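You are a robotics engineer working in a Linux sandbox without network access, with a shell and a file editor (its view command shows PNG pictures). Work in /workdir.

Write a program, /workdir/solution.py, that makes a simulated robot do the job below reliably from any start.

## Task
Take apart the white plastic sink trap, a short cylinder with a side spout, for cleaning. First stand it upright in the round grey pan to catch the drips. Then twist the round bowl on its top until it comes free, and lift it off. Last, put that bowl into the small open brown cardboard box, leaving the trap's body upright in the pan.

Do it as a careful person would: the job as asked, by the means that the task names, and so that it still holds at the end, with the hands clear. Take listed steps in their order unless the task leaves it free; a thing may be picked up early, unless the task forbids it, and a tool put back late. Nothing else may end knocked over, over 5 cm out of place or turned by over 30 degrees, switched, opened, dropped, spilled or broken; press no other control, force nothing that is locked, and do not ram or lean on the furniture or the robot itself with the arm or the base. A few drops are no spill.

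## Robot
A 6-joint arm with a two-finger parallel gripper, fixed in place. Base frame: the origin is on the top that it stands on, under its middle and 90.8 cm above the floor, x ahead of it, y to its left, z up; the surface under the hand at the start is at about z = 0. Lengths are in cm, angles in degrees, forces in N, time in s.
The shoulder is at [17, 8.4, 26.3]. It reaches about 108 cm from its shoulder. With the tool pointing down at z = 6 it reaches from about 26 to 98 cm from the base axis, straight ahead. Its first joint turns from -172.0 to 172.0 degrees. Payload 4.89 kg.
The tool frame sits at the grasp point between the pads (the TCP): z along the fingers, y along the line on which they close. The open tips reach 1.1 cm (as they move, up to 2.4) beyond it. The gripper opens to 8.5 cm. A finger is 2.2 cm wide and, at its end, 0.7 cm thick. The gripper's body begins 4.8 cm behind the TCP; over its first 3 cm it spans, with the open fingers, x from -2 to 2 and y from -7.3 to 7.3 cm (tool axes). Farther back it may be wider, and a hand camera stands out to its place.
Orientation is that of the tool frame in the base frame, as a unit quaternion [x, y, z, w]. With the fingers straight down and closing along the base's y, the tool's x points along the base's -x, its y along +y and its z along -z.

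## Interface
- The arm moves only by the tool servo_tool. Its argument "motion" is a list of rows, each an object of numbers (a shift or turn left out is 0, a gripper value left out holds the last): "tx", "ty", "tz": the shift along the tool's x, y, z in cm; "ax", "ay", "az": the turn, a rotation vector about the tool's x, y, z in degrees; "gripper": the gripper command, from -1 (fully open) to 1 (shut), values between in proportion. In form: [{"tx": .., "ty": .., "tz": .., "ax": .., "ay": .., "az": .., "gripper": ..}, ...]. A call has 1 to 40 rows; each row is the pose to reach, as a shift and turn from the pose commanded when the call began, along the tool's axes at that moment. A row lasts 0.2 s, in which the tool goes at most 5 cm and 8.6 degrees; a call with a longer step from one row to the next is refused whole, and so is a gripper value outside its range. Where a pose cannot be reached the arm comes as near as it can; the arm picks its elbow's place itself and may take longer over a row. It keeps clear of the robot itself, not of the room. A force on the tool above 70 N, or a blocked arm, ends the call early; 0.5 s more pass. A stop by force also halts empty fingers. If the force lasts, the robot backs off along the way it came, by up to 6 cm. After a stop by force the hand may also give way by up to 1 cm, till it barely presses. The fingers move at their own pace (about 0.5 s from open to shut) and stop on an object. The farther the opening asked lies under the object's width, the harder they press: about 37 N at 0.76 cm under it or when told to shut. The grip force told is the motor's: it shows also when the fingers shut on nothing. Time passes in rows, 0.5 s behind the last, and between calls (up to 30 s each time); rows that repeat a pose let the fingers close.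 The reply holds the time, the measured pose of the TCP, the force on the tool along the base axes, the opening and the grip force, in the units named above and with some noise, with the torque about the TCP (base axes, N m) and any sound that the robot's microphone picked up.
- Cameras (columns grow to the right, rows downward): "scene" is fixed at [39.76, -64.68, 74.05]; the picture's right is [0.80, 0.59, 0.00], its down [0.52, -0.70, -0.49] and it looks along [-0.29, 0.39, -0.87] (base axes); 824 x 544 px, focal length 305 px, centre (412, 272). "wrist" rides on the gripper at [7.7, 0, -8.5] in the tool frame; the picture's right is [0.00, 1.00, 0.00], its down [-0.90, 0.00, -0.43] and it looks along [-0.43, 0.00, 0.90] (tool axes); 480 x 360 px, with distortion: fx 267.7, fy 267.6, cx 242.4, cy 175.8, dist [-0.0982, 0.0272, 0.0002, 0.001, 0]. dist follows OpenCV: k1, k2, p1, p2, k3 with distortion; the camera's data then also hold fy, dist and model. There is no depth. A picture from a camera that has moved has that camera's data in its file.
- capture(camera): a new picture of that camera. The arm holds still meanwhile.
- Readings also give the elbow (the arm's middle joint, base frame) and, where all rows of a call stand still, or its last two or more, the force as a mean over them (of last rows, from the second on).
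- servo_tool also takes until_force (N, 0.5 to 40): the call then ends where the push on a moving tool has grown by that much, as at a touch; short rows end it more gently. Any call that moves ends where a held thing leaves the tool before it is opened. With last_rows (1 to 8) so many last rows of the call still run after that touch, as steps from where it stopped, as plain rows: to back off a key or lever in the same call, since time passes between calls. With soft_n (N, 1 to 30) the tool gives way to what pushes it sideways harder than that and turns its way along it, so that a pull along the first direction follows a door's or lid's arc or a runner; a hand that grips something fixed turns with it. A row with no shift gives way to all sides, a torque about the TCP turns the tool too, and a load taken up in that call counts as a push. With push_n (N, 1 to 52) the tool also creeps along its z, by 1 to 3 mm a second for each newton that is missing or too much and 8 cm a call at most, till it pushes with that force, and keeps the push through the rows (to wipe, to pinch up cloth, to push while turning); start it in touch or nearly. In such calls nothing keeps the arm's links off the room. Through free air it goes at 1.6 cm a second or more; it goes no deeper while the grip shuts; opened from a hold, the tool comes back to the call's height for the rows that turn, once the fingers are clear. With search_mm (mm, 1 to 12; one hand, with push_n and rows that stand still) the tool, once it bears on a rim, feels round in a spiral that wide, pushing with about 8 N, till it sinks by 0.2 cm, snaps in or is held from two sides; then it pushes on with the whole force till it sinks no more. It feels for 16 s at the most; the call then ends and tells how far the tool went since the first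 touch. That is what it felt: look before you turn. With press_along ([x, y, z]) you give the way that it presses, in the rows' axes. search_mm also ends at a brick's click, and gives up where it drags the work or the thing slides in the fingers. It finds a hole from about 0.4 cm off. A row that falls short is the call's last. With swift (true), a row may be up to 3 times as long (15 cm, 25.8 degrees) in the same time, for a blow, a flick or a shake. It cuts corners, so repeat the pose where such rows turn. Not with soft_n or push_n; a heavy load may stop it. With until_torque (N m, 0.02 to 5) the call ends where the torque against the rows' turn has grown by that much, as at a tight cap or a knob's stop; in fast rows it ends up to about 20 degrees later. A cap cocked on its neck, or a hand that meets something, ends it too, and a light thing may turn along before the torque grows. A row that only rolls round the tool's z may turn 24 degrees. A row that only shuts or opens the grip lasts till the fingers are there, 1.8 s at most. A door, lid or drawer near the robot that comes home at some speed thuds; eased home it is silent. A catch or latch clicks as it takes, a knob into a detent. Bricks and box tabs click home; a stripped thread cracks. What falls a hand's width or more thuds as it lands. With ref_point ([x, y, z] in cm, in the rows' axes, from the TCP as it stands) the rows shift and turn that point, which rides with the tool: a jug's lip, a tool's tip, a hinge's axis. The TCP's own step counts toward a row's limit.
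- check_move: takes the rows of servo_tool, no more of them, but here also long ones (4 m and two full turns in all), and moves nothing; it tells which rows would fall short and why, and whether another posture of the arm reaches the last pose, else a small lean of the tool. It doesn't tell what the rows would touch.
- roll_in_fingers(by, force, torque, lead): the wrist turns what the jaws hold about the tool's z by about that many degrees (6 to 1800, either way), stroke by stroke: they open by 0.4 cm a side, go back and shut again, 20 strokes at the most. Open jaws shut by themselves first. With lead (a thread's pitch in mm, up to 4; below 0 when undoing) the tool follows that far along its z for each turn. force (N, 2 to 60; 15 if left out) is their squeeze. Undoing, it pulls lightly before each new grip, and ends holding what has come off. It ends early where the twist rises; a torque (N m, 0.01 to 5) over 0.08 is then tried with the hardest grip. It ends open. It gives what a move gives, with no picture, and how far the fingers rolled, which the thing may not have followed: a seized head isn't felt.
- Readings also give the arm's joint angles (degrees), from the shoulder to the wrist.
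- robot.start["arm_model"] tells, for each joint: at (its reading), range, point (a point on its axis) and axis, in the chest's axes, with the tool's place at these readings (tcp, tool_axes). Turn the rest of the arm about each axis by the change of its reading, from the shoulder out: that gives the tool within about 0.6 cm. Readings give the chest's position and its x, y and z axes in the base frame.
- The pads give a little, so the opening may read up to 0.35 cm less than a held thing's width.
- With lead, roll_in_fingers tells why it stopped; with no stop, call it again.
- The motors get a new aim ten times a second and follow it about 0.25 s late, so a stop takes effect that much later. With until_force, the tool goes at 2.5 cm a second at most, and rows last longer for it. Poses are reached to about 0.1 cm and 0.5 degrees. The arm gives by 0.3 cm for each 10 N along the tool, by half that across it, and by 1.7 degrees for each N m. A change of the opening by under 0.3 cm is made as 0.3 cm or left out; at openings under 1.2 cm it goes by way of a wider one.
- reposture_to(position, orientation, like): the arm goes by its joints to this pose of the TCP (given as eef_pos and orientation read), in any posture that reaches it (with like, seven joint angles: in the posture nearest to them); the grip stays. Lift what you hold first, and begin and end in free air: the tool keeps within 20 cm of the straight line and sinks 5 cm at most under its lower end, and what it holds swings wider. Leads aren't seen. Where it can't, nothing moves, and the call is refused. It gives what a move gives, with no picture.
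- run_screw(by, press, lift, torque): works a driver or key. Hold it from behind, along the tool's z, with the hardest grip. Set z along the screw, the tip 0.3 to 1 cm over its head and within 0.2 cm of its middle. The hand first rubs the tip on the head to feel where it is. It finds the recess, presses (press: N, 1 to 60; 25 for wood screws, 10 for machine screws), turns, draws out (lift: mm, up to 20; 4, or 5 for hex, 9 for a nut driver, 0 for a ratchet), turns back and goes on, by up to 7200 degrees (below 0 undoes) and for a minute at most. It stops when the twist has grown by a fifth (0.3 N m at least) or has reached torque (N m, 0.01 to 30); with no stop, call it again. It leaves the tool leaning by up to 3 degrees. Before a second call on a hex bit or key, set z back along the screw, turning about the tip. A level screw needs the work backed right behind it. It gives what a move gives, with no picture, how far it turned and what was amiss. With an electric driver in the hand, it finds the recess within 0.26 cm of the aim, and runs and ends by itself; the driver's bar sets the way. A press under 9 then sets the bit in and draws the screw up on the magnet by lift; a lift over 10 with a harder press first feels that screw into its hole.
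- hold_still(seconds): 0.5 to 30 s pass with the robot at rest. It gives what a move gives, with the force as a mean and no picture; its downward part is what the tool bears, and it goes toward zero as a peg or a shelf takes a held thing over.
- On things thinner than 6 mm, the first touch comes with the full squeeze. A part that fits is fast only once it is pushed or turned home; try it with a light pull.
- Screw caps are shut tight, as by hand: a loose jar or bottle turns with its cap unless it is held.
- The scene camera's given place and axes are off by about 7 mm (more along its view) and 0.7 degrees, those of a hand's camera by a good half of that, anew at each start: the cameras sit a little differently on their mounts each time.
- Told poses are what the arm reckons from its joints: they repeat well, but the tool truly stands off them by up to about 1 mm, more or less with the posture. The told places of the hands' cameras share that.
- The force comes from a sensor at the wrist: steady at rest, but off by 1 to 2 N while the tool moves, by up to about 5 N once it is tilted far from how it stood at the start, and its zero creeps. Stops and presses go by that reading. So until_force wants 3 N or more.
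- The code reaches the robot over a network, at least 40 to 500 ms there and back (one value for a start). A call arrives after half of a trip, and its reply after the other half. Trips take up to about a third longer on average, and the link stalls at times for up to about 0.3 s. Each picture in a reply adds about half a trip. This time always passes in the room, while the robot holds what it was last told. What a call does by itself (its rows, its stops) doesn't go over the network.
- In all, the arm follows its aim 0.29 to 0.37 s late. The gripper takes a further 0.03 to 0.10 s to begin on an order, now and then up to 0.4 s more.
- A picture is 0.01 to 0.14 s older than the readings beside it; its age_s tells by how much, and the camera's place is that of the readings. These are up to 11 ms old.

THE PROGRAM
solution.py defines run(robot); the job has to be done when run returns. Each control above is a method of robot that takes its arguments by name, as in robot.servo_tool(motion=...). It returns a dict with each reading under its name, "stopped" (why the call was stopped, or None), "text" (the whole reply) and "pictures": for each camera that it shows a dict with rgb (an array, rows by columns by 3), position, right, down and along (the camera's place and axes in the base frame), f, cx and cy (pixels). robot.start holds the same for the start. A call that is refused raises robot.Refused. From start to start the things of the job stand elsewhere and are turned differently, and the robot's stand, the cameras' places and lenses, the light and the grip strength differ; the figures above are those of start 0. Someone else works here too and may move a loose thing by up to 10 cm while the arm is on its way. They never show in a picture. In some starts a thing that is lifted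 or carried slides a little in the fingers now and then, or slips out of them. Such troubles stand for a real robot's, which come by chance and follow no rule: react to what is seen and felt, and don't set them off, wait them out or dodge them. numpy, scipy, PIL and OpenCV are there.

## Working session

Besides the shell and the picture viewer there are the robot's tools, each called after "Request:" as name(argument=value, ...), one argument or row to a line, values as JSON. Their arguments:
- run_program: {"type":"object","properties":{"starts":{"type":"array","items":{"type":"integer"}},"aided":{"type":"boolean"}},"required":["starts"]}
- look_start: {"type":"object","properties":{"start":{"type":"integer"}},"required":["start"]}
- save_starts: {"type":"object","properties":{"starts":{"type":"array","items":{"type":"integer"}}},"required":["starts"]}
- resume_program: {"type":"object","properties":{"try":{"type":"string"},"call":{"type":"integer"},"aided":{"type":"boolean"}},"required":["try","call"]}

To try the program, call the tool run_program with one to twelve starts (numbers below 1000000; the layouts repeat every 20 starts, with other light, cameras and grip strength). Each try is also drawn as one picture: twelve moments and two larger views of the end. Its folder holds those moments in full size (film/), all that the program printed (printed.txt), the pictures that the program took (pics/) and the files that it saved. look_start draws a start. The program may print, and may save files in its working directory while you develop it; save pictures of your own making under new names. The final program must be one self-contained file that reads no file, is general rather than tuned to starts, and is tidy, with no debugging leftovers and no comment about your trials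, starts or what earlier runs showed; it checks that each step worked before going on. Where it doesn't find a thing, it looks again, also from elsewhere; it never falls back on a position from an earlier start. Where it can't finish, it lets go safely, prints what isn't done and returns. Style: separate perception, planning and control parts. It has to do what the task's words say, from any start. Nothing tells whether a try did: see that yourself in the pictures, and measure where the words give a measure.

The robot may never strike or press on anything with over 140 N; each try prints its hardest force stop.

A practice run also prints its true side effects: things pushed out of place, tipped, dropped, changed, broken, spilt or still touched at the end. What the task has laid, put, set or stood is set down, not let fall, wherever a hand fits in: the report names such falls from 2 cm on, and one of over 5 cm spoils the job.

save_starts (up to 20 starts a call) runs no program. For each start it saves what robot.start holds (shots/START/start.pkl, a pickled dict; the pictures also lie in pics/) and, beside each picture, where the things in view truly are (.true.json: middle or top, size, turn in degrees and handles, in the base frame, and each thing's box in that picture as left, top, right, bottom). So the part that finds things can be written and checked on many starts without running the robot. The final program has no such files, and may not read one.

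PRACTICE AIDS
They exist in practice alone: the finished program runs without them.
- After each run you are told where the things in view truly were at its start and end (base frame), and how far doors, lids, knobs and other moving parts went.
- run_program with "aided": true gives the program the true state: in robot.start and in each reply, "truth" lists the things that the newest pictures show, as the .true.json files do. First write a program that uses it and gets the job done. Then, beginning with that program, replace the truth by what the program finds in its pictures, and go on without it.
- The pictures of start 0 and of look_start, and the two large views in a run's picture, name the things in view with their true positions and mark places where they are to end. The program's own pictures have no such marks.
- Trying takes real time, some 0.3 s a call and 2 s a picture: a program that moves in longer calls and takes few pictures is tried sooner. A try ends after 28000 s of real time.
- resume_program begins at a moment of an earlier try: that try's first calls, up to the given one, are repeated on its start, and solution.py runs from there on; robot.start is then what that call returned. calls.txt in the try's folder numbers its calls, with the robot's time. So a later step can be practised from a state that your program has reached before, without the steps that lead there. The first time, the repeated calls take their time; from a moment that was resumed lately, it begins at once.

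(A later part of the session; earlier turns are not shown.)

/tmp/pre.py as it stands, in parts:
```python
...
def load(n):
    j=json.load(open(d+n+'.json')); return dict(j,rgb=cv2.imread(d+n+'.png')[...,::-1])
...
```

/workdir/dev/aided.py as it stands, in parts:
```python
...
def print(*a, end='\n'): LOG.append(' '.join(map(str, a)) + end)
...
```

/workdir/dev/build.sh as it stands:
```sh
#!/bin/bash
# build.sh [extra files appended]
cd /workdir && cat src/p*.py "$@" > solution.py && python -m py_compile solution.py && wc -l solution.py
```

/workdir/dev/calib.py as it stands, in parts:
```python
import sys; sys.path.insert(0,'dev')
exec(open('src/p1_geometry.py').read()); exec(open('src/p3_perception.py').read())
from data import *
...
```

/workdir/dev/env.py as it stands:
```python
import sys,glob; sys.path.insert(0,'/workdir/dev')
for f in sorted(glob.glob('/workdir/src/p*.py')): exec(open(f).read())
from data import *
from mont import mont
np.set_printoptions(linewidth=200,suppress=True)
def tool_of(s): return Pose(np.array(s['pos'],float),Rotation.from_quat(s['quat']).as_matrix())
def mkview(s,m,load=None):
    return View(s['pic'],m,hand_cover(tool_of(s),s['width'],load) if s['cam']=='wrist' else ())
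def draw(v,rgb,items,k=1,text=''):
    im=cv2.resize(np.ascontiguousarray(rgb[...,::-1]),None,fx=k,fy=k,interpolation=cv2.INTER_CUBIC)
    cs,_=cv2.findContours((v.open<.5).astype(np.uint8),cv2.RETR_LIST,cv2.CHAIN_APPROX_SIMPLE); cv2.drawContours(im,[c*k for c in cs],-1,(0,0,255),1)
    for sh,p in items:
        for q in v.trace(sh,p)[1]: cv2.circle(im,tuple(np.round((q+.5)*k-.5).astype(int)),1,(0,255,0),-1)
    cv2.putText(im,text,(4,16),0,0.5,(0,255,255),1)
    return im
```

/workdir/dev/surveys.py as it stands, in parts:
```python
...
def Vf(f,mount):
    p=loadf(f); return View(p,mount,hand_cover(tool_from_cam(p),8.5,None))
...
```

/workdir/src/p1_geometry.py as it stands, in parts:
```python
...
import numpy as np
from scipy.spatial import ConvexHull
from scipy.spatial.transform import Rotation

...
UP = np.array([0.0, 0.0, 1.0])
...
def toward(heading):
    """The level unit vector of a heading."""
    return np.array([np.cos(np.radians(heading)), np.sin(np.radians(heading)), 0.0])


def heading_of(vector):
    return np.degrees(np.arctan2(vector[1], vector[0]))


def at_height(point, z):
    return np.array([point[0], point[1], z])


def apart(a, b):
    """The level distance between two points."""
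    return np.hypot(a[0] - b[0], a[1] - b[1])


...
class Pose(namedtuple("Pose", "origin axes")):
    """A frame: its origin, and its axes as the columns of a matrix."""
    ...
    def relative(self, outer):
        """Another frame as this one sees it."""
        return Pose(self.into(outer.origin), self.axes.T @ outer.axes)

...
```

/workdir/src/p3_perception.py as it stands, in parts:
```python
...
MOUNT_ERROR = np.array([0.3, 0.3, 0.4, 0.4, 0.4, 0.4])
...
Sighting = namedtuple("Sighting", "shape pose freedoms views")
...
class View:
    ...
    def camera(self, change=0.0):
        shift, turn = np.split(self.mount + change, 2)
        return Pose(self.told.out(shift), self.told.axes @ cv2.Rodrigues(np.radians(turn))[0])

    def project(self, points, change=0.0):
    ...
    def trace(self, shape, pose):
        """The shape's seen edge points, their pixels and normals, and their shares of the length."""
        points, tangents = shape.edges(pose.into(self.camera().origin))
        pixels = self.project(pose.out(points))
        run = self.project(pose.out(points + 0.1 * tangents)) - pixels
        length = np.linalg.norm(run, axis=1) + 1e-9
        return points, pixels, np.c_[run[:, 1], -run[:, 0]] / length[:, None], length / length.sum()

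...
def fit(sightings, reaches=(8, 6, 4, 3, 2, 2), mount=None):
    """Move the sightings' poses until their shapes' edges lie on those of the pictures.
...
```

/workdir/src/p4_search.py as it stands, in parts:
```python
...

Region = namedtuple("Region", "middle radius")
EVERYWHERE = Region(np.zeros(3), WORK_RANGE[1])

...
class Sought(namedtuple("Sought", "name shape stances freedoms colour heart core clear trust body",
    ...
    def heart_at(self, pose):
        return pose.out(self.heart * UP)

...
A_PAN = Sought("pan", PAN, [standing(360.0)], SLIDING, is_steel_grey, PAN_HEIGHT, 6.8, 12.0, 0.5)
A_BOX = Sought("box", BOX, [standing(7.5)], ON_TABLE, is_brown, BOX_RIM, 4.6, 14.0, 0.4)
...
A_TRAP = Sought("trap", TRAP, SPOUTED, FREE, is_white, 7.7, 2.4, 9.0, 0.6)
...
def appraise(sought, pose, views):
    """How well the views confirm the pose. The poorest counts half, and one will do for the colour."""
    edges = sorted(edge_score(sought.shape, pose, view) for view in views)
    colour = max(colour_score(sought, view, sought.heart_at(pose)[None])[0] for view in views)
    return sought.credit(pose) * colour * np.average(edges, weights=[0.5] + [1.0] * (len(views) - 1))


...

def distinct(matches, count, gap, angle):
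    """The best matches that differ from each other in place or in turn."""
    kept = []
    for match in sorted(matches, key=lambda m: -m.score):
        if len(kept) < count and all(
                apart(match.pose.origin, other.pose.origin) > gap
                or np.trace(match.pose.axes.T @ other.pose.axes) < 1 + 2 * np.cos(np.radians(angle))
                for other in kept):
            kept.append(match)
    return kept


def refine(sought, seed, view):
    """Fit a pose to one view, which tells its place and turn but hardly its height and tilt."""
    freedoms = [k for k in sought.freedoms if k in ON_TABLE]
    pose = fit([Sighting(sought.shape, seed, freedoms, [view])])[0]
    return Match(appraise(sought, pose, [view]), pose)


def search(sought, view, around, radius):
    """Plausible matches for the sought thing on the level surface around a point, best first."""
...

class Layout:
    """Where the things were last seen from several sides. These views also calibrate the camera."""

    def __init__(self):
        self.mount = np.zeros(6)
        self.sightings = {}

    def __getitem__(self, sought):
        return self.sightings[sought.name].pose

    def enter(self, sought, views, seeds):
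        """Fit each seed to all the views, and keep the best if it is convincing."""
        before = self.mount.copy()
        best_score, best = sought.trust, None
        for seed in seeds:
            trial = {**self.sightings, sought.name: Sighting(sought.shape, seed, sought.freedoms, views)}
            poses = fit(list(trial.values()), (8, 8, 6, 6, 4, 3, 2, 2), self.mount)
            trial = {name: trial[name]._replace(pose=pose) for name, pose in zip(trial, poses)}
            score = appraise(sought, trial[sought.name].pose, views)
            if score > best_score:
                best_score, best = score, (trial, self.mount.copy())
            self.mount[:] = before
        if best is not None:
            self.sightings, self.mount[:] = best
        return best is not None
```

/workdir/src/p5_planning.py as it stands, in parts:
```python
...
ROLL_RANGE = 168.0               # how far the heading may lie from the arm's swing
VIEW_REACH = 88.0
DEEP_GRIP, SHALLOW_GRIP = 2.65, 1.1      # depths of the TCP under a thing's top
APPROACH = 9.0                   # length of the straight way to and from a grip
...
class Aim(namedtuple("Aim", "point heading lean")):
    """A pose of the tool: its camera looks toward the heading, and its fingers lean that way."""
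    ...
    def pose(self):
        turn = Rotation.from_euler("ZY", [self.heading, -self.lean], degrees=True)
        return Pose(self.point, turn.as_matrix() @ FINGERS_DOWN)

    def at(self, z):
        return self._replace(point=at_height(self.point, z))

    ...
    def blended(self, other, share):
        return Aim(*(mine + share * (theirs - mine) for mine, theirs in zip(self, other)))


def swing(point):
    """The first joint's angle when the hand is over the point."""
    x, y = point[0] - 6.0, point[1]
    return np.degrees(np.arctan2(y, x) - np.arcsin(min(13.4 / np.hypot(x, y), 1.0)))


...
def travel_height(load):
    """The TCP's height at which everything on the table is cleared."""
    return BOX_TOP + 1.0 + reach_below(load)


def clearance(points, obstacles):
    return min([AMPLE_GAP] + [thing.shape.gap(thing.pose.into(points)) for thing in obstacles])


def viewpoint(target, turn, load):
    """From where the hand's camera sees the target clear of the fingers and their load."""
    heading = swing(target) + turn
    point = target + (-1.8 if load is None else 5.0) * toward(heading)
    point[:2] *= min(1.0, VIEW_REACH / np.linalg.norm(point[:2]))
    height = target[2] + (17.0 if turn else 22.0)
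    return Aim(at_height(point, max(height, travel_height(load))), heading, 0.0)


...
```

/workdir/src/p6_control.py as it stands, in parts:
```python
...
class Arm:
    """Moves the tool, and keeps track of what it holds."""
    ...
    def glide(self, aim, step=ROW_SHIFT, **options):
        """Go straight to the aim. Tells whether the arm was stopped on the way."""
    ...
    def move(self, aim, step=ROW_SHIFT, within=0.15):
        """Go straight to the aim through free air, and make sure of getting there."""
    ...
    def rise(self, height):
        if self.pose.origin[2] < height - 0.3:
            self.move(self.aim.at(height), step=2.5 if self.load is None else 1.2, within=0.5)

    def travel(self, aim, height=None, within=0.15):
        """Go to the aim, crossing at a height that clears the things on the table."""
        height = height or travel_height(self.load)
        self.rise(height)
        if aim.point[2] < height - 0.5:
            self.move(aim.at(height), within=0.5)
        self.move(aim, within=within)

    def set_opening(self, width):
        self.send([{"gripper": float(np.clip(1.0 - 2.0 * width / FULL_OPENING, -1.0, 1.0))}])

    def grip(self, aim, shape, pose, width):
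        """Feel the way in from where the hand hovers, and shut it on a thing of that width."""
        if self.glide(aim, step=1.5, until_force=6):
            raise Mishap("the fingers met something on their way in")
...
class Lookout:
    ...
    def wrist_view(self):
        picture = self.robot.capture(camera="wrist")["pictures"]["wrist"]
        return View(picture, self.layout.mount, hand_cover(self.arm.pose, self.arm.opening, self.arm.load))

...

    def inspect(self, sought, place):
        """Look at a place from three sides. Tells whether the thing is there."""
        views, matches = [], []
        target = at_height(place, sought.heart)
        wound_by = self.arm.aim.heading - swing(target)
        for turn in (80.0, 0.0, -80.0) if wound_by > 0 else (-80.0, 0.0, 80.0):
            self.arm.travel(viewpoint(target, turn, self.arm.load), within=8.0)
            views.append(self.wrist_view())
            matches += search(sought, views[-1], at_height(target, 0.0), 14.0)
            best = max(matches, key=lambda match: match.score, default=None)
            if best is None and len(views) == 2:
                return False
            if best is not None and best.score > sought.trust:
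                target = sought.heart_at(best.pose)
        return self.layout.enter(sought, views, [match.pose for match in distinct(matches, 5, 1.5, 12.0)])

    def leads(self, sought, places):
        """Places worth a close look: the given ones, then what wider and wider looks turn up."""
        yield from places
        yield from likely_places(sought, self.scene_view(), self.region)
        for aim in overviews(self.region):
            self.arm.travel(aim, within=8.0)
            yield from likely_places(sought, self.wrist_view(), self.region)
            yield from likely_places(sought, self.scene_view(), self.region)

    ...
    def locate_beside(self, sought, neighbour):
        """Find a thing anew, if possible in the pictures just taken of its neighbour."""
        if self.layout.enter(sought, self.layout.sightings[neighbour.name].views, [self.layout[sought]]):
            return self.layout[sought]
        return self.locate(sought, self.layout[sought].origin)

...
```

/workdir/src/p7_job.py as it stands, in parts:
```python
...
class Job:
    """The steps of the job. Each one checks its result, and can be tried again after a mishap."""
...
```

View /workdir/runs/021_start301/film.png

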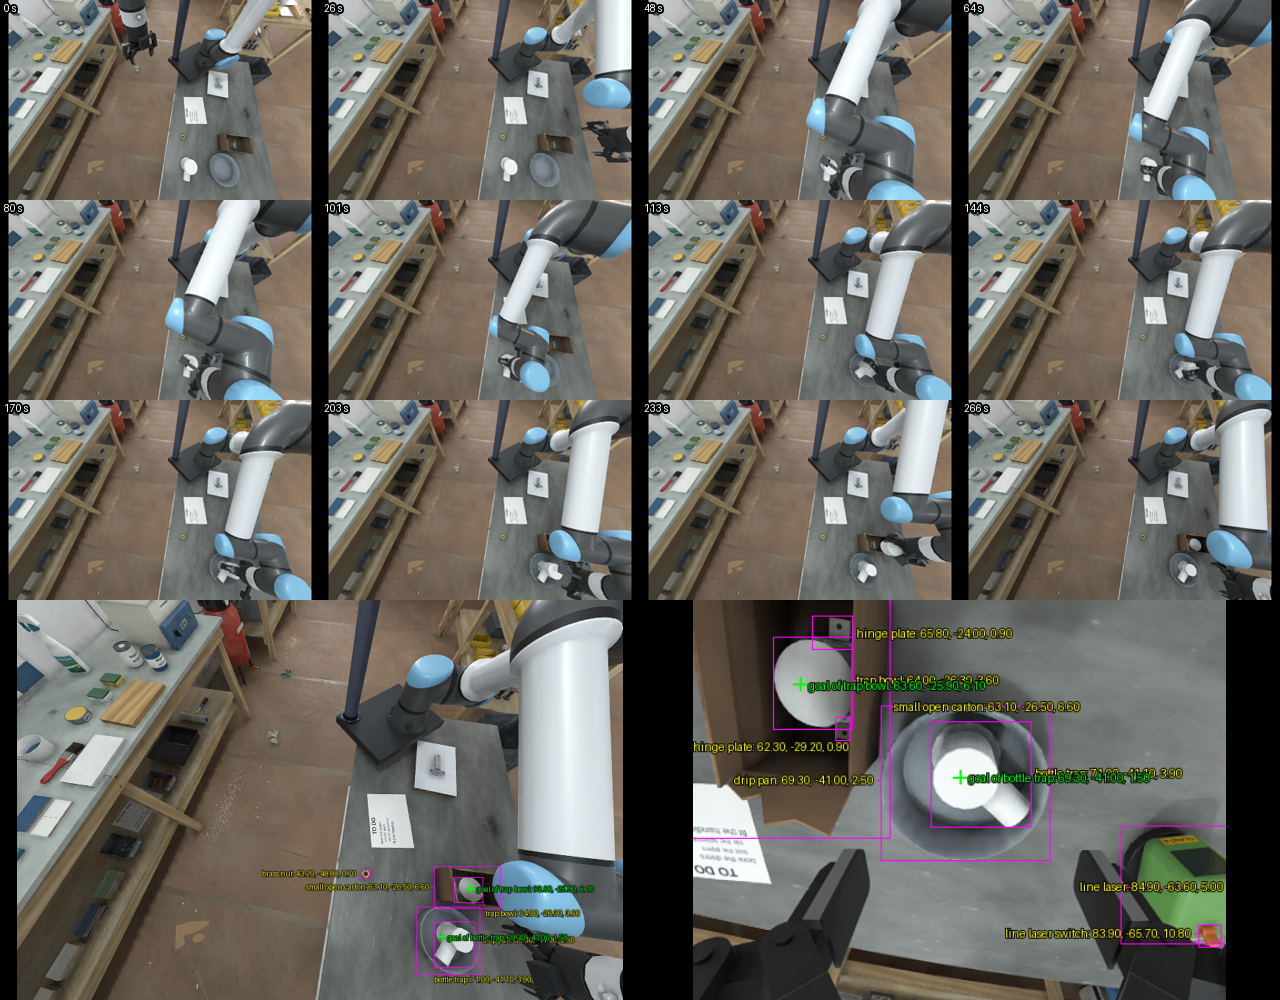

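```bash
cd /workdir; cp -r src dev/src_v2; python - <<'E'
p='src/p1_geometry.py'
s=open(p).read()
s=s.replace("from scipy.spatial import ConvexHull\n","from scipy.optimize import least_squares\nfrom scipy.spatial import ConvexHull\n")
open(p,'w').write(s)

p='src/p4_search.py'
s=open(p).read()
old=s[s.index("def distinct("):s.index("def refine(")]
new='''def alike(one, other, gap, angle):
    """Whether two poses differ by no more than that in place and in turn."""
    return (apart(one.origin, other.origin) <= gap
            and np.trace(one.axes.T @ other.axes) >= 1 + 2 * np.cos(np.radians(angle)))


def distinct(matches, count, gap, angle):
    """The best matches that differ from each other in place or in turn."""
    kept = []
    for match in sorted(matches, key=lambda m: -m.score):
        if len(kept) < count and not any(alike(match.pose, other.pose, gap, angle) for other in kept):
            kept.append(match)
    return kept


'''
s=s.replace(old,new)
old=s[s.index("class Layout:"):]
new='''def reconcile(sought, pose, views, found):
    """A seed near the pose, with the change of the mount that makes the views' own matches meet."""
    seen = [(view, sought.heart_at(match.pose)) for view, matches in zip(views, found)
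            for match in [match for match in matches if alike(match.pose, pose, 4.0, 20.0)][:1]]

    def misses(change):
        heart = sought.heart_at(pose) + at_height(change[6:], 0.0)
        pixels = [view.project(heart, change[:6]) - view.project(own) for view, own in seen]
        return np.r_[np.ravel(pixels), change[:6] / MOUNT_ERROR]

    change = least_squares(misses, np.zeros(8)).x
    return Seed(Pose(pose.origin + at_height(change[6:], 0.0), pose.axes), change[:6])


def seeds_from(sought, views, found):
    """Where to start a fit to all the views, given the matches found in each of them."""
    poses = [match.pose for match in distinct(sum(found, []), 5, 1.5, 12.0)]
    return [reconcile(sought, pose, views, found) for pose in poses[:2]] + [Seed(pose) for pose in poses]


class Layout:
    """Where the things were last seen from several sides. These views also calibrate the camera."""

    def __init__(self):
        self.mount = np.zeros(6)
        self.sightings = {}

    def __getitem__(self, sought):
        return self.sightings[sought.name].pose

    def enter(self, sought, views, seeds):
        """Fit each seed to all the views, and keep the best if it is convincing."""
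        before = self.mount.copy()
        best_score, best = sought.trust, None
        for seed in seeds:
            self.mount += seed.mount_change
            trial = {**self.sightings, sought.name: Sighting(sought.shape, seed.pose, sought.freedoms, views)}
            poses = fit(list(trial.values()), (8, 8, 6, 6, 4, 3, 2, 2), self.mount)
            trial = {name: trial[name]._replace(pose=pose) for name, pose in zip(trial, poses)}
            score = appraise(sought, trial[sought.name].pose, views)
            if score > best_score:
                best_score, best = score, (trial, self.mount.copy())
            self.mount[:] = before
        if best is not None:
            self.sightings, self.mount[:] = best
        return best is not None
'''
s=s.replace(old,new)
s=s.replace('''Region = namedtuple("Region", "middle radius")
''','''Seed = namedtuple("Seed", "pose mount_change", defaults=[0.0])
Region = namedtuple("Region", "middle radius")
''')
open(p,'w').write(s)
E
cat > dev/stress.py <<'E'
"""survey replay with other mount errors: stress.py part scale"""
exec(open('/workdir/dev/surveys.py').read().split("if __name__")[0])
import time
ref=pickle.load(open('/tmp/ref.pkl','rb'))
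part,scale=int(sys.argv[1]),float(sys.argv[2])
SIG=np.array([0.28,0.25,0.52,0.2,0.25,0.16])
for i,(d,r) in enumerate(ref.items()):
    if i%2!=part or '219' in d or '307' in d: continue
    rng=np.random.default_rng(i+int(scale*1000))
    new=rng.normal(size=6)*SIG*scale
    out=f'{d[-3:]} {new.round(1)}'
    for mode in sys.argv[3:]:
        L=Layout(); vs=[Vf(f,L.mount) for f in r['P']]
        for v in vs: v.told=v.camera(r['mount']-new)
        res=[];t=time.time()
        order=[(A_BOX,0),(A_PAN,3),(A_TRAP,6)]
        if mode=='panfirst': order=[order[1],order[0],order[2]]
        for so,k in order:
            tr=Pose(*r['poses'][so.name]); views=vs[k:k+3]
            found=[search(so,v,at_height(tr.origin,0),14.) for v in views]
            seeds=seeds_from(so,views,found)
            if mode=='old': seeds=[x for x in seeds if np.isscalar(x.mount_change)]
            ok=L.enter(so,views,seeds)
            res.append(f'{appraise(so,L[so],views):.2f}' if ok else 'FAIL')
        err=[round(float(np.linalg.norm(L[so].origin-r['poses'][so.name][0])),2) if so.name in L.sightings else -1 for so,_ in order]
        out+=f' | {mode} {" ".join(res)} {err}'
    print(out,flush=True)
E
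(OMP_NUM_THREADS=1 python dev/stress.py 0 2 old new > /tmp/s0.txt 2>&1 &  OMP_NUM_THREADS=1 python dev/stress.py 1 2 old new > /tmp/s1.txt 2>&1; wait); cat /tmp/s0.txt /tmp/s1.txt
```

```text
100 [ 0.8  0.4 -0.2  0.  -0.1 -0.1] | old 0.43 0.86 0.94 [0.0, 0.0, 0.01] | new 0.58 0.86 0.94 [0.0, 0.0, 0.01]
102 [ 0.1 -0.6  0.1 -0.1  0.5  0.2] | old 0.67 0.89 0.94 [0.0, 0.0, 0.01] | new 0.67 0.89 0.94 [0.0, 0.0, 0.01]
106 [ 0.1  0.4  0.6  0.1 -0.3 -0.4] | old 0.68 0.88 0.95 [0.0, 0.0, 0.0] | new 0.68 0.88 0.95 [0.0, 0.0, 0.0]
109 [ 0.4 -0.4 -1.7  0.5 -0.3  0.5] | old 0.50 0.87 0.95 [0.0, 0.0, 0.01] | new 0.64 0.87 0.95 [0.0, 0.0, 0.01]
111 [-0.2 -0.5  1.4 -0.1 -0.1 -0. ] | old 0.69 0.88 0.96 [0.0, 0.0, 0.01] | new 0.69 0.88 0.96 [0.0, 0.0, 0.01]
114 [-0.4 -0.3  0.5 -0.2  0.9  0.8] | old 0.57 0.84 0.93 [0.01, 0.0, 0.03] | new 0.57 0.84 0.93 [0.01, 0.0, 0.03]
203 [-0.6  0.1 -0.7 -0.2 -0.7  0.3] | old 0.43 0.88 0.95 [0.01, 0.0, 0.01] | new 0.68 0.88 0.95 [0.01, 0.0, 0.01]
207 [-0.4  0.7  0.2 -0.1  0.4 -0.4] | old 0.60 0.82 0.93 [0.0, 0.0, 0.01] | new 0.60 0.82 0.93 [0.0, 0.0, 0.01]
216 [-0.9  0.3 -0.1  0.2 -0.7 -0.2] | old 0.50 FAIL FAIL [1.46, -1, -1] | new 0.61 0.86 0.93 [0.0, 0.0, 0.0]
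218 [ 0.3  0.2 -0.4 -0.4 -0.1 -0.1] | old 0.66 0.87 0.95 [0.0, 0.0, 0.0] | new 0.66 0.87 0.95 [0.0, 0.0, 0.0]
220 [ 0.7  0.1  1.4 -0.6 -0.1  0. ] | old FAIL 0.75 0.94 [-1, 0.01, 0.02] | new 0.63 0.87 0.94 [0.0, 0.0, 0.01]
222 [ 1.5 -0.4  2.2 -0.6  0.2 -0. ] | old 0.41 FAIL FAIL [1.78, -1, -1] | new 0.58 0.87 0.94 [0.0, 0.0, 0.04]
300 [ 0.6  0.8  1.2 -0.4 -0.7  0. ] | old 0.48 FAIL FAIL [1.21, -1, -1] | new 0.60 0.86 0.93 [0.0, 0.0, 0.01]
302 [-0.4  0.1 -2.   0.6  0.3 -0.1] | old 0.66 0.88 0.95 [0.01, 0.0, 0.03] | new 0.66 0.88 0.95 [0.01, 0.01, 0.03]
304 [-0.1  0.6 -1.5 -0.7 -0.5  0.1] | old 0.64 0.87 0.94 [0.0, 0.0, 0.01] | new 0.64 0.87 0.94 [0.0, 0.0, 0.01]
306 [-0.1  0.3 -1.4  1.  -0.2 -0.2] | old 0.52 0.86 0.94 [0.01, 0.0, 0.03] | new 0.68 0.86 0.94 [0.01, 0.0, 0.03]
308 [-0.1 -0.8  0.7  0.9  0.  -0.8] | old 0.43 FAIL FAIL [1.42, -1, -1] | new 0.63 0.85 0.95 [0.01, 0.0, 0.01]
310 [ 0.7  0.2 -0.4  0.  -0.4  0.6] | old 0.69 0.87 0.94 [0.0, 0.0, 0.01] | new 0.69 0.87 0.94 [0.0, 0.0, 0.01]
101 [ 0.1 -0.6  1.8 -0.5  0.4 -0.4] | old 0.66 0.83 0.94 [0.0, 0.0, 0.03] | new 0.66 0.83 0.94 [0.0, 0.0, 0.03]
105 [-0.2 -0.1  0.6  0.8  0.7  0. ] | old 0.64 0.86 0.95 [0.01, 0.0, 0.02] | new 0.64 0.86 0.95 [0.01, 0.0, 0.02]
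108 [ 0.7  0.3  0.7  0.1 -0.   0.3] | old 0.66 0.88 0.94 [0.01, 0.0, 0.0] | new 0.66 0.88 0.94 [0.01, 0.0, 0.0]
110 [ 0.1  0.6 -1.1  0.1  0.3 -0.3] | old 0.65 0.87 0.94 [0.0, 0.0, 0.02] | new 0.65 0.87 0.94 [0.0, 0.0, 0.02]
112 [ 0.6 -0.9  1.2 -0.3 -0.6  0.2] | old 0.56 0.87 0.95 [0.0, 0.0, 0.02] | new 0.66 0.87 0.95 [0.0, 0.0, 0.02]
115 [-0.6 -0.   1.5 -0.3 -0.1  0. ] | old 0.47 0.89 0.95 [0.0, 0.0, 0.01] | new 0.66 0.89 0.95 [0.0, 0.0, 0.01]
204 [-0.2  0.1  0.3 -0.3 -0.3  0.3] | old 0.67 0.88 0.95 [0.0, 0.0, 0.01] | new 0.67 0.88 0.95 [0.0, 0.0, 0.01]
213 [ 0.   0.2  0.4 -0.3  0.3  0. ] | old 0.71 0.88 0.94 [0.0, 0.0, 0.01] | new 0.71 0.88 0.94 [0.0, 0.0, 0.01]
217 [ 0.8 -0.3  1.2 -0.8 -0.3  0. ] | old 0.53 0.85 0.94 [0.01, 0.0, 0.02] | new 0.67 0.85 0.94 [0.01, 0.0, 0.02]
221 [-0.  -0.3 -0.8  0.4 -0.  -0.1] | old 0.68 0.87 0.96 [0.0, 0.0, 0.01] | new 0.70 0.87 0.96 [0.0, 0.0, 0.01]
225 [ 0.3  0.6 -1.4  0.1 -0.4  0.3] | old 0.68 0.87 0.94 [0.01, 0.0, 0.02] | new 0.68 0.87 0.94 [0.01, 0.0, 0.02]
301 [-1.2  0.  -0.6 -0.5 -1.2  0.2] | old FAIL FAIL FAIL [-1, -1, -1] | new 0.67 0.85 0.94 [0.01, 0.0, 0.01]
303 [ 0.1 -0.  -0.8 -0.9  0.6 -0.2] | old 0.66 0.87 0.95 [0.0, 0.0, 0.01] | new 0.66 0.87 0.95 [0.0, 0.0, 0.01]
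305 [-0.1  0.3 -0.8  0.6  0.   0.3] | old 0.63 0.88 0.95 [0.01, 0.0, 0.01] | new 0.67 0.88 0.95 [0.01, 0.0, 0.01]
309 [-0.8  0.4 -0.1  0.7  0.1  0.3] | old 0.60 0.85 0.94 [0.0, 0.0, 0.01] | new 0.63 0.85 0.94 [0.0, 0.0, 0.01]
311 [ 0.1 -0.4  0.7 -0.3  0.5  0.6] | old 0.65 0.86 0.96 [0.01, 0.0, 0.02] | new 0.65 0.86 0.96 [0.01, 0.0, 0.02]
```

```bash
cd /workdir; python - <<'E'
p='src/p6_control.py'
s=open(p).read()
old=s[s.index("    def inspect("):s.index("    def leads(")]
new='''    def inspect(self, sought, place):
        """Look at a place from three sides. Tells whether the thing is there."""
        views, found = [], []
        target = at_height(place, sought.heart)
        wound_by = self.arm.aim.heading - swing(target)
        for turn in (80.0, 0.0, -80.0) if wound_by > 0 else (-80.0, 0.0, 80.0):
            self.arm.travel(viewpoint(target, turn, self.arm.load), within=8.0)
            views.append(self.wrist_view())
            found.append(search(sought, views[-1], at_height(target, 0.0), 14.0))
            best = max(sum(found, []), key=lambda match: match.score, default=None)
            if best is None and len(views) == 2:
                return False
            if best is not None and best.score > sought.trust:
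                target = sought.heart_at(best.pose)
        return self.layout.enter(sought, views, seeds_from(sought, views, found))

'''
s=s.replace(old,new)
s=s.replace('''        if self.layout.enter(sought, self.layout.sightings[neighbour.name].views, [self.layout[sought]]):
''','''        views = self.layout.sightings[neighbour.name].views
        if self.layout.enter(sought, views, [Seed(self.layout[sought])]):
''')
open(p,'w').write(s)
E
cat > /tmp/x.py <<'E'


def run(robot):
    arm = Arm(robot)
    print(robot.start["text"][:900])
    print(arm.aim)
    for aim in [arm.aim._replace(point=arm.aim.point*[1.8,1.8,1]), Aim(np.array([55.,0,35]),0.,0.)]:
        arm.glide(aim); print(arm.aim, arm.reading["joint angles"], arm.reading["text"][:300])
    for r in (32, 36, 40):
      for az in (-75, -40, 0, 40, 75):
        out = []
        for z in (17, 31):
          for turn in (-80, 0, 80):
            p = r*toward(az)+z*UP
            mid = Aim(55*toward(az)+z*UP, swing(55*toward(az))+turn, 0.)
            rows = []
            for a in (Aim(55*toward(az/2)+35*UP, swing(55*toward(az/2)), 0.), mid, Aim(p, swing(p)+turn, 0.)):
                g = arm.pose.relative(a.pose)
                rows.append(dict(zip(("tx","ty","tz","ax","ay","az"), np.r_[g.origin, Rotation.from_matrix(g.axes).as_rotvec(degrees=True)].tolist())))
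            t = robot.check_move(motion=rows)["text"]
            out.append(t)
        if r == 32 and az == -75: print(out[0])
        print(r, az, [len(t) for t in out])
E
dev/build.sh /tmp/x.py
```

```text
1319 solution.py
```

Request:
resume_program(
  try="021_start307",
  call=35,
)

```text
start 307: the program ran to its end; ended at 163 s after 92 calls; force stops 0; side effects: none; picture: runs/022_start307/film.png
truly, at the start (base frame, cm): bottle trap middle [82.0, 0.0, 3.5], turned 0.0 degrees; drip pan middle [78.0, 20.0, 2.5], turned 0.0 degrees; trap bowl middle [80.0, 0.0, 7.8], turned 0.0 degrees; small open carton middle [70.8, 45.5, 6.6], turned 80.0 degrees; snag list middle [44.0, 3.0, 0.0], its own corners [[53.0, 12.2, 0.0], [32.4, 8.6, 0.1], [35.0, -6.2, 0.0], [55.6, -2.6, 0.0]], 100% lying open; brass nut middle [65.0, -4.0, 0.7], turned 0.0 degrees
truly, at the end (base frame, cm): bottle trap middle [82.0, 0.0, 3.5], turned 0.0 degrees; drip pan middle [78.0, 20.0, 2.5], turned 0.0 degrees; trap bowl middle [80.0, 0.0, 7.8], turned 0.0 degrees; small open carton middle [70.8, 45.5, 6.6], turned 80.0 degrees; brass nut middle [65.0, -4.0, 0.7], turned 0.0 degrees; snag list middle [44.0, 3.0, 0.0], its own corners [[53.0, 12.2, 0.0], [32.4, 8.6, 0.1], [35.0, -6.2, 0.0], [55.6, -2.6, 0.0]], 100% lying open
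truly, parts that move: line laser switch turns from 0 (shut) to 50 (open) degrees: -0 at the start, -0 to -0 on the way, -0 at the end; hinge adjusting screw turns from 0 (shut) to 360 (open) degrees: -0 at the start, -0 to -0 on the way, -0 at the end
time: 105.9
eef_pos: [20.58, -12.46, 23.82]
orientation: [0.486, 0.874, 0.001, 0.001]
force: [-0.2, -0.1, -0.4]
mean force: [-0.03, -0.45, -0.14]
ft_torque: [0.01, -0.04, 0.0]
grip_width: 8.53
finger_force: 0.1
joint angles: [-85.1, -56.6, 0.0, 149.0, 92.4, 89.8, -26.9]
elbow: [3.72, 35.41, 49.71]
joints allow a turn about the tool's z of: [0.0, -10.0]
chest position: [-0.01, 0.01, 26.31]
chest axes: [[1.0, 0.0, 0.0], [0.0, 1.0, 0.0], [0.0, 0.0, 1.0]]
Aim(point=array([ 20.58, -12.46,  23.82]), heading=np.float64(-58.15378751997978), lean=np.float64(0.04445823945405555))
Aim(point=array([ 36.99, -22.39,  23.7 ]), heading=np.float64(-58.15416506944051), lean=np.float64(-0.30043610931654274)) [-56.2, -10.4, 0.0, 131.3, 120.6, 90.2, 2.0] time: 108.2
eef_pos: [36.99, -22.39, 23.7]
orientation: [0.486, 0.874, 0.0, -0.003]
force: [0.7, -0.2, 0.4]
ft_torque: [-0.01, 0.08, 0.01]
grip_width: 8.53
finger_force: 0.0
joint angles: [-56.2, -10.4, 0.0, 131.3, 120.6, 90.2, 2.0]
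elbow: [2.29, 6.71, 68.11]
joints allow a turn about the tool's z o
Aim(point=array([5.502e+01, 2.000e-02, 3.503e+01]), heading=np.float64(-0.22917914563369024), lean=np.float64(0.0009167141379663838)) [-15.7, -1.2, 0.0, 105.3, 104.2, 90.4, -15.5] time: 110.9
eef_pos: [55.02, 0.02, 35.03]
orientation: [0.002, 1.0, -0.004, 0.0]
force: [0.4, 0.4, -0.4]
ft_torque: [-0.05, 0.04, 0.01]
grip_width: 8.53
finger_force: 0.2
joint angles: [-15.7, -1.2, 0.0, 105.3, 104.2, 90.4, -15.5]
elbow: [5.31, 0.91, 68.8]
joints allow a turn about the tool's z of: 
would fall short: row 3 (row 3: joint 6 at its end (1 is at the shoulder); short by 6.6 cm and 98.0 degrees; no clear posture reaches the last pose from here; it does with the tool turned by [-12.0, -8.0, 0.0] degrees about the base axes)
32 -75 [238, 229, 230, 238, 229, 230]
32 -40 [21, 21, 21, 21, 21, 21]
32 0 [21, 21, 21, 21, 21, 21]
32 40 [21, 21, 21, 21, 21, 21]
32 75 [21, 21, 21, 231, 231, 231]
36 -75 [238, 229, 230, 159, 21, 21]
36 -40 [21, 21, 21, 21, 21, 21]
36 0 [21, 21, 21, 21, 21, 21]
36 40 [21, 21, 21, 21, 21, 21]
36 75 [21, 21, 21, 230, 231, 231]
40 -75 [159, 21, 21, 159, 21, 21]
40 -40 [21, 21, 21, 21, 21, 21]
40 0 [21, 21, 21, 21, 21, 21]
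40 40 [21, 21, 21, 21, 21, 21]
40 75 [21, 21, 21, 21, 21, 21]
```

```bash
cd /workdir; python - <<'E'
p='src/p5_planning.py'
s=open(p).read()
s=s.replace("VIEW_REACH = 88.0\n","VIEW_RANGE = (42.0, 88.0)        # distances from the base at which the hand can face any way\n")
s=s.replace('''    point[:2] *= min(1.0, VIEW_REACH / np.linalg.norm(point[:2]))
    height = target[2] + (17.0 if turn else 22.0)
    return Aim(at_height(point, max(height, travel_height(load))), heading, 0.0)
''','''    point = np.clip(np.linalg.norm(point[:2]), *VIEW_RANGE) * toward(heading_of(point))
    height = target[2] + (17.0 if turn else 22.0)
    return Aim(at_height(point, max(height, travel_height(load))), heading, 0.0)
''')
s=s.replace('''def clearance(points, obstacles):''','''def detour(start, goal):
    """Stops that bend a long way outward, where a straight line would pass too near the base."""
    azimuths = [heading_of(aim.point) for aim in (start, goal)]
    if np.ptp(azimuths) < 60.0:
        return []
    reach = np.mean([np.linalg.norm(aim.point[:2]) for aim in (start, goal)])
    middle = start.blended(goal, 0.5)
    middle = middle._replace(point=at_height(reach * toward(np.mean(azimuths)), middle.point[2]))
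    return detour(start, middle) + [middle] + detour(middle, goal)


def clearance(points, obstacles):''')
open(p,'w').write(s)
p='src/p6_control.py'
s=open(p).read()
s=s.replace('''        self.rise(height)
        if aim.point[2] < height - 0.5:
            self.move(aim.at(height), within=0.5)
        self.move(aim, within=within)
''','''        self.rise(height)
        for stop in detour(self.aim, aim.at(max(aim.point[2], height))):
            self.move(stop, within=2.0)
        if aim.point[2] < height - 0.5:
            self.move(aim.at(height), within=0.5)
        self.move(aim, within=within)

    def travel_near(self, aim):
        """Go as near to the aim as the arm can get."""
        self.travel(aim, within=np.inf)
''')
s=s.replace("self.arm.travel(viewpoint(target, turn, self.arm.load), within=8.0)","self.arm.travel_near(viewpoint(target, turn, self.arm.load))")
s=s.replace("self.arm.travel(aim, within=8.0)","self.arm.travel_near(aim)")
open(p,'w').write(s)
E
cat > /tmp/x.py <<'E'


_run0 = run
def run(robot):
    job = Job(robot)
    # tour of awkward leads, then the job itself
    for place in [(34.8,-90.5),(16.1,22.5),(10.,-26.),(27.,97.),(12.,53.),(21.,-67.),(26.,0.),(100.,0.),(26.,-96.),(8.,26.)]:
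        try:
            for turn in (-80., 0., 80.):
                aim = viewpoint(at_height(place, 5.), turn, None)
                job.arm.travel_near(aim)
                print(place, turn, round(float(np.linalg.norm(job.arm.pose.origin-aim.point)),1), round(float(job.arm.aim.heading-aim.heading)), end=' | ')
            print()
        except Mishap as m: print('MISHAP', m)
    _run0(robot)
E
dev/build.sh dev/trace.py /tmp/x.py
```

```text
1375 solution.py
```

Request:
run_program(
  starts=[307,8],
  aided=true,
)

```text
start 307: the program ran to its end; ended at 481 s after 157 calls; force stops 0; side effects: none; picture: runs/023_start307/film.png
truly, at the start (base frame, cm): bottle trap middle [82.0, 0.0, 3.5], turned 0.0 degrees; drip pan middle [78.0, 20.0, 2.5], turned 0.0 degrees; trap bowl middle [80.0, 0.0, 7.8], turned 0.0 degrees; small open carton middle [70.8, 45.5, 6.6], turned 80.0 degrees; snag list middle [44.0, 3.0, 0.0], its own corners [[53.0, 12.2, 0.0], [32.4, 8.6, 0.1], [35.0, -6.2, 0.0], [55.6, -2.6, 0.0]], 100% lying open; brass nut middle [65.0, -4.0, 0.7], turned 0.0 degrees
truly, at the end (base frame, cm): bottle trap middle [77.8, 21.0, 3.9], turned 11.0 degrees; drip pan middle [78.0, 20.0, 2.5], turned 0.0 degrees; trap bowl middle [71.6, 44.8, 3.6], turned -171.0 degrees; small open carton middle [70.8, 45.5, 6.6], turned 80.0 degrees; line laser switch middle [105.8, 12.8, 10.8], turned to -0.0 degrees (shut 0.0, open 50.0); line laser middle [105.0, 15.0, 5.0], turned -160.0 degrees; brass nut middle [65.0, -4.0, 0.7], turned 0.0 degrees; snag list middle [44.0, 3.0, 0.0], its own corners [[53.0, 12.2, 0.0], [32.4, 8.6, 0.1], [35.0, -6.2, 0.0], [55.6, -2.6, 0.0]], 100% lying open
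truly, parts that move: hinge adjusting screw turns from 0 (shut) to 360 (open) degrees: -0 at the start, -0 to -0 on the way, -0 at the end; top wide island unit drawer slides from 0 (shut) to 475 (open) mm: 0 at the start, 0 to 0 on the way, 0 at the end; line laser switch turns from 0 (shut) to 50 (open) degrees: -0 at the start, -0 to -0 on the way, -0 at the end; top narrow island unit drawer slides from 0 (shut) to 475 (open) mm: 0 at the start, 0 to 0 on the way, 0 at the end; island cupboard door turns from 0 (shut) to 108 (open) degrees: 0 at the start, 0 to 0 on the way, 0 at the end
(34.8, -90.5) -80.0 0.1 0 | (34.8, -90.5) 0.0 0.1 0 | (34.8, -90.5) 80.0 0.1 0 | 
(16.1, 22.5) -80.0 0.0 0 | (16.1, 22.5) 0.0 0.1 0 | (16.1, 22.5) 80.0 0.1 0 | 
(10.0, -26.0) -80.0 0.1 0 | (10.0, -26.0) 0.0 0.0 0 | (10.0, -26.0) 80.0 0.1 0 | 
(27.0, 97.0) -80.0 0.1 0 | (27.0, 97.0) 0.0 0.1 0 | (27.0, 97.0) 80.0 0.1 0 | 
(12.0, 53.0) -80.0 0.1 0 | (12.0, 53.0) 0.0 0.1 0 | (12.0, 53.0) 80.0 0.1 0 | 
(21.0, -67.0) -80.0 0.2 0 | (21.0, -67.0) 0.0 0.1 0 | (21.0, -67.0) 80.0 0.1 0 | 
(26.0, 0.0) -80.0 0.1 0 | (26.0, 0.0) 0.0 0.1 0 | (26.0, 0.0) 80.0 0.0 0 | 
(100.0, 0.0) -80.0 0.1 0 | (100.0, 0.0) 0.0 0.1 0 | (100.0, 0.0) 80.0 0.1 0 | 
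(26.0, -96.0) -80.0 0.1 0 | (26.0, -96.0) 0.0 0.1 0 | (26.0, -96.0) 80.0 0.0 0 | 
(8.0, 26.0) -80.0 0.1 0 | (8.0, 26.0) 0.0 0.1 0 | (8.0, 26.0) 80.0 0.1 0 | 
Done: the bowl is in the box, and the body stands upright in the pan.

start 8: the program ran to its end; ended at 373 s after 142 calls; force stops 0; side effects: none; picture: runs/023_start8/film.png
truly, at the start (base frame, cm): bottle trap middle [58.0, -57.9, 3.5], turned -45.0 degrees; drip pan middle [69.3, -41.0, 2.5], turned -45.0 degrees; trap bowl middle [56.6, -56.5, 7.8], turned -45.0 degrees; small open carton middle [62.4, -2.5, 6.6], turned -141.0 degrees; brass nut middle [43.2, -48.8, 0.7], turned -45.0 degrees; snag list middle [33.2, -29.0, 0.0], its own corners [[46.1, -28.8, 0.0], [28.9, -16.8, 0.1], [20.3, -29.1, 0.0], [37.5, -41.1, 0.0]], 100% lying open
truly, at the end (base frame, cm): bottle trap middle [70.0, -40.0, 3.9], turned -30.0 degrees; drip pan middle [69.3, -41.0, 2.5], turned -45.0 degrees; trap bowl middle [62.4, -1.6, 3.6], turned 142.0 degrees; small open carton middle [62.4, -2.5, 6.6], turned -141.0 degrees; line laser switch middle [83.9, -65.7, 10.8], turned to -0.0 degrees (shut 0.0, open 50.0); brass nut middle [43.2, -48.8, 0.7], turned -45.0 degrees; line laser middle [84.9, -63.6, 5.0], turned 155.0 degrees; snag list middle [33.2, -29.0, 0.0], its own corners [[46.1, -28.8, 0.0], [28.9, -16.8, 0.1], [20.3, -29.1, 0.0], [37.5, -41.1, 0.0]], 100% lying open
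truly, parts that move: line laser switch turns from 0 (shut) to 50 (open) degrees: -0 at the start, -0 to -0 on the way, -0 at the end; top wide island unit drawer slides from 0 (shut) to 475 (open) mm: 0 at the start, 0 to 0 on the way, 0 at the end; second wide island unit drawer slides from 0 (shut) to 475 (open) mm: 0 at the start, 0 to 0 on the way, 0 at the end
(34.8, -90.5) -80.0 0.1 0 | (34.8, -90.5) 0.0 0.1 0 | (34.8, -90.5) 80.0 0.0 0 | 
(16.1, 22.5) -80.0 0.1 0 | (16.1, 22.5) 0.0 0.1 0 | (16.1, 22.5) 80.0 0.0 0 | 
(10.0, -26.0) -80.0 0.1 0 | (10.0, -26.0) 0.0 0.1 0 | (10.0, -26.0) 80.0 0.1 0 | 
(27.0, 97.0) -80.0 0.3 0 | (27.0, 97.0) 0.0 0.1 0 | (27.0, 97.0) 80.0 0.1 0 | 
(12.0, 53.0) -80.0 0.0 0 | (12.0, 53.0) 0.0 0.1 0 | (12.0, 53.0) 80.0 0.1 0 | 
(21.0, -67.0) -80.0 0.2 0 | (21.0, -67.0) 0.0 0.2 0 | (21.0, -67.0) 80.0 0.1 0 | 
(26.0, 0.0) -80.0 0.1 0 | (26.0, 0.0) 0.0 0.1 1 | (26.0, 0.0) 80.0 0.1 0 | 
(100.0, 0.0) -80.0 0.3 0 | (100.0, 0.0) 0.0 0.1 0 | (100.0, 0.0) 80.0 0.1 0 | 
(26.0, -96.0) -80.0 0.2 0 | (26.0, -96.0) 0.0 0.1 0 | (26.0, -96.0) 80.0 0.1 0 | 
(8.0, 26.0) -80.0 0.2 0 | (8.0, 26.0) 0.0 0.1 0 | (8.0, 26.0) 80.0 0.1 0 | 
Done: the bowl is in the box, and the body stands upright in the pan.
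```

```bash
cd /workdir; dev/build.sh dev/trace.py; cat dev/summ.py
```

```text
1360 solution.py
import sys,re,glob
for d in sorted(sum([glob.glob(f'/workdir/runs/{a}*') for a in sys.argv[1:]],[]),key=lambda d:(d.split('_')[0],int(d.split('start')[1]))):
    try: L=open(d+'/log.txt').read().split('\n')
    except FileNotFoundError: print(d,'no log'); continue
    ent=[]; fa=[]; tw=[]; lo=[]; ex=[]; g=''
    for l in L:
        if 'RAISED' in l:
            if re.match(r'\d+ (survey|stand_trap|free_bowl|box_bowl|leave_body) ',l): ex.append(re.sub(r' F\[.*','',l.replace('RAISED ',''))[:130])
        elif ' enter ' in l:
            m=re.search(r'-> (\w+)\s+(\w+) (\(.*?\))? ?\[?([\d. ]*)',l); sc=[float(x) for x in m[4].split()]
            ent.append(m[2][:3]+(f'{sum(sc)/len(sc)*100:.0f}' if m[1]=='True' else 'X'))
        elif ' find_again ' in l: fa.append(re.search(r'M0?\.?(\d+)',l)[1])
        elif ' twist ' in l:
            m=re.search(r'\[([\d.]+) \d+ ([\d.]+)\] -> (-?[\d.]+).* w([\d.]+) g([\d.]+)',l)
            if float(m[1])==0: tw.append(f'|P{float(m[2]):.0f}')
            else: tw.append(f'{float(m[3])*100:.0f}'+('w' if float(m[4])>7.15 else ''))
            g=g or m[5]
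        elif ' lower ' in l: lo.append(re.search(r'None A\([^,]*,[^,]*,([\d.]+)',l)[1])
    print(d.split('/')[-1],'g'+g,' '.join(ent),'; last',' '.join(fa),'; tw',' '.join(tw),'; z',' '.join(lo))
    for e in ex: print('     ',e)
```

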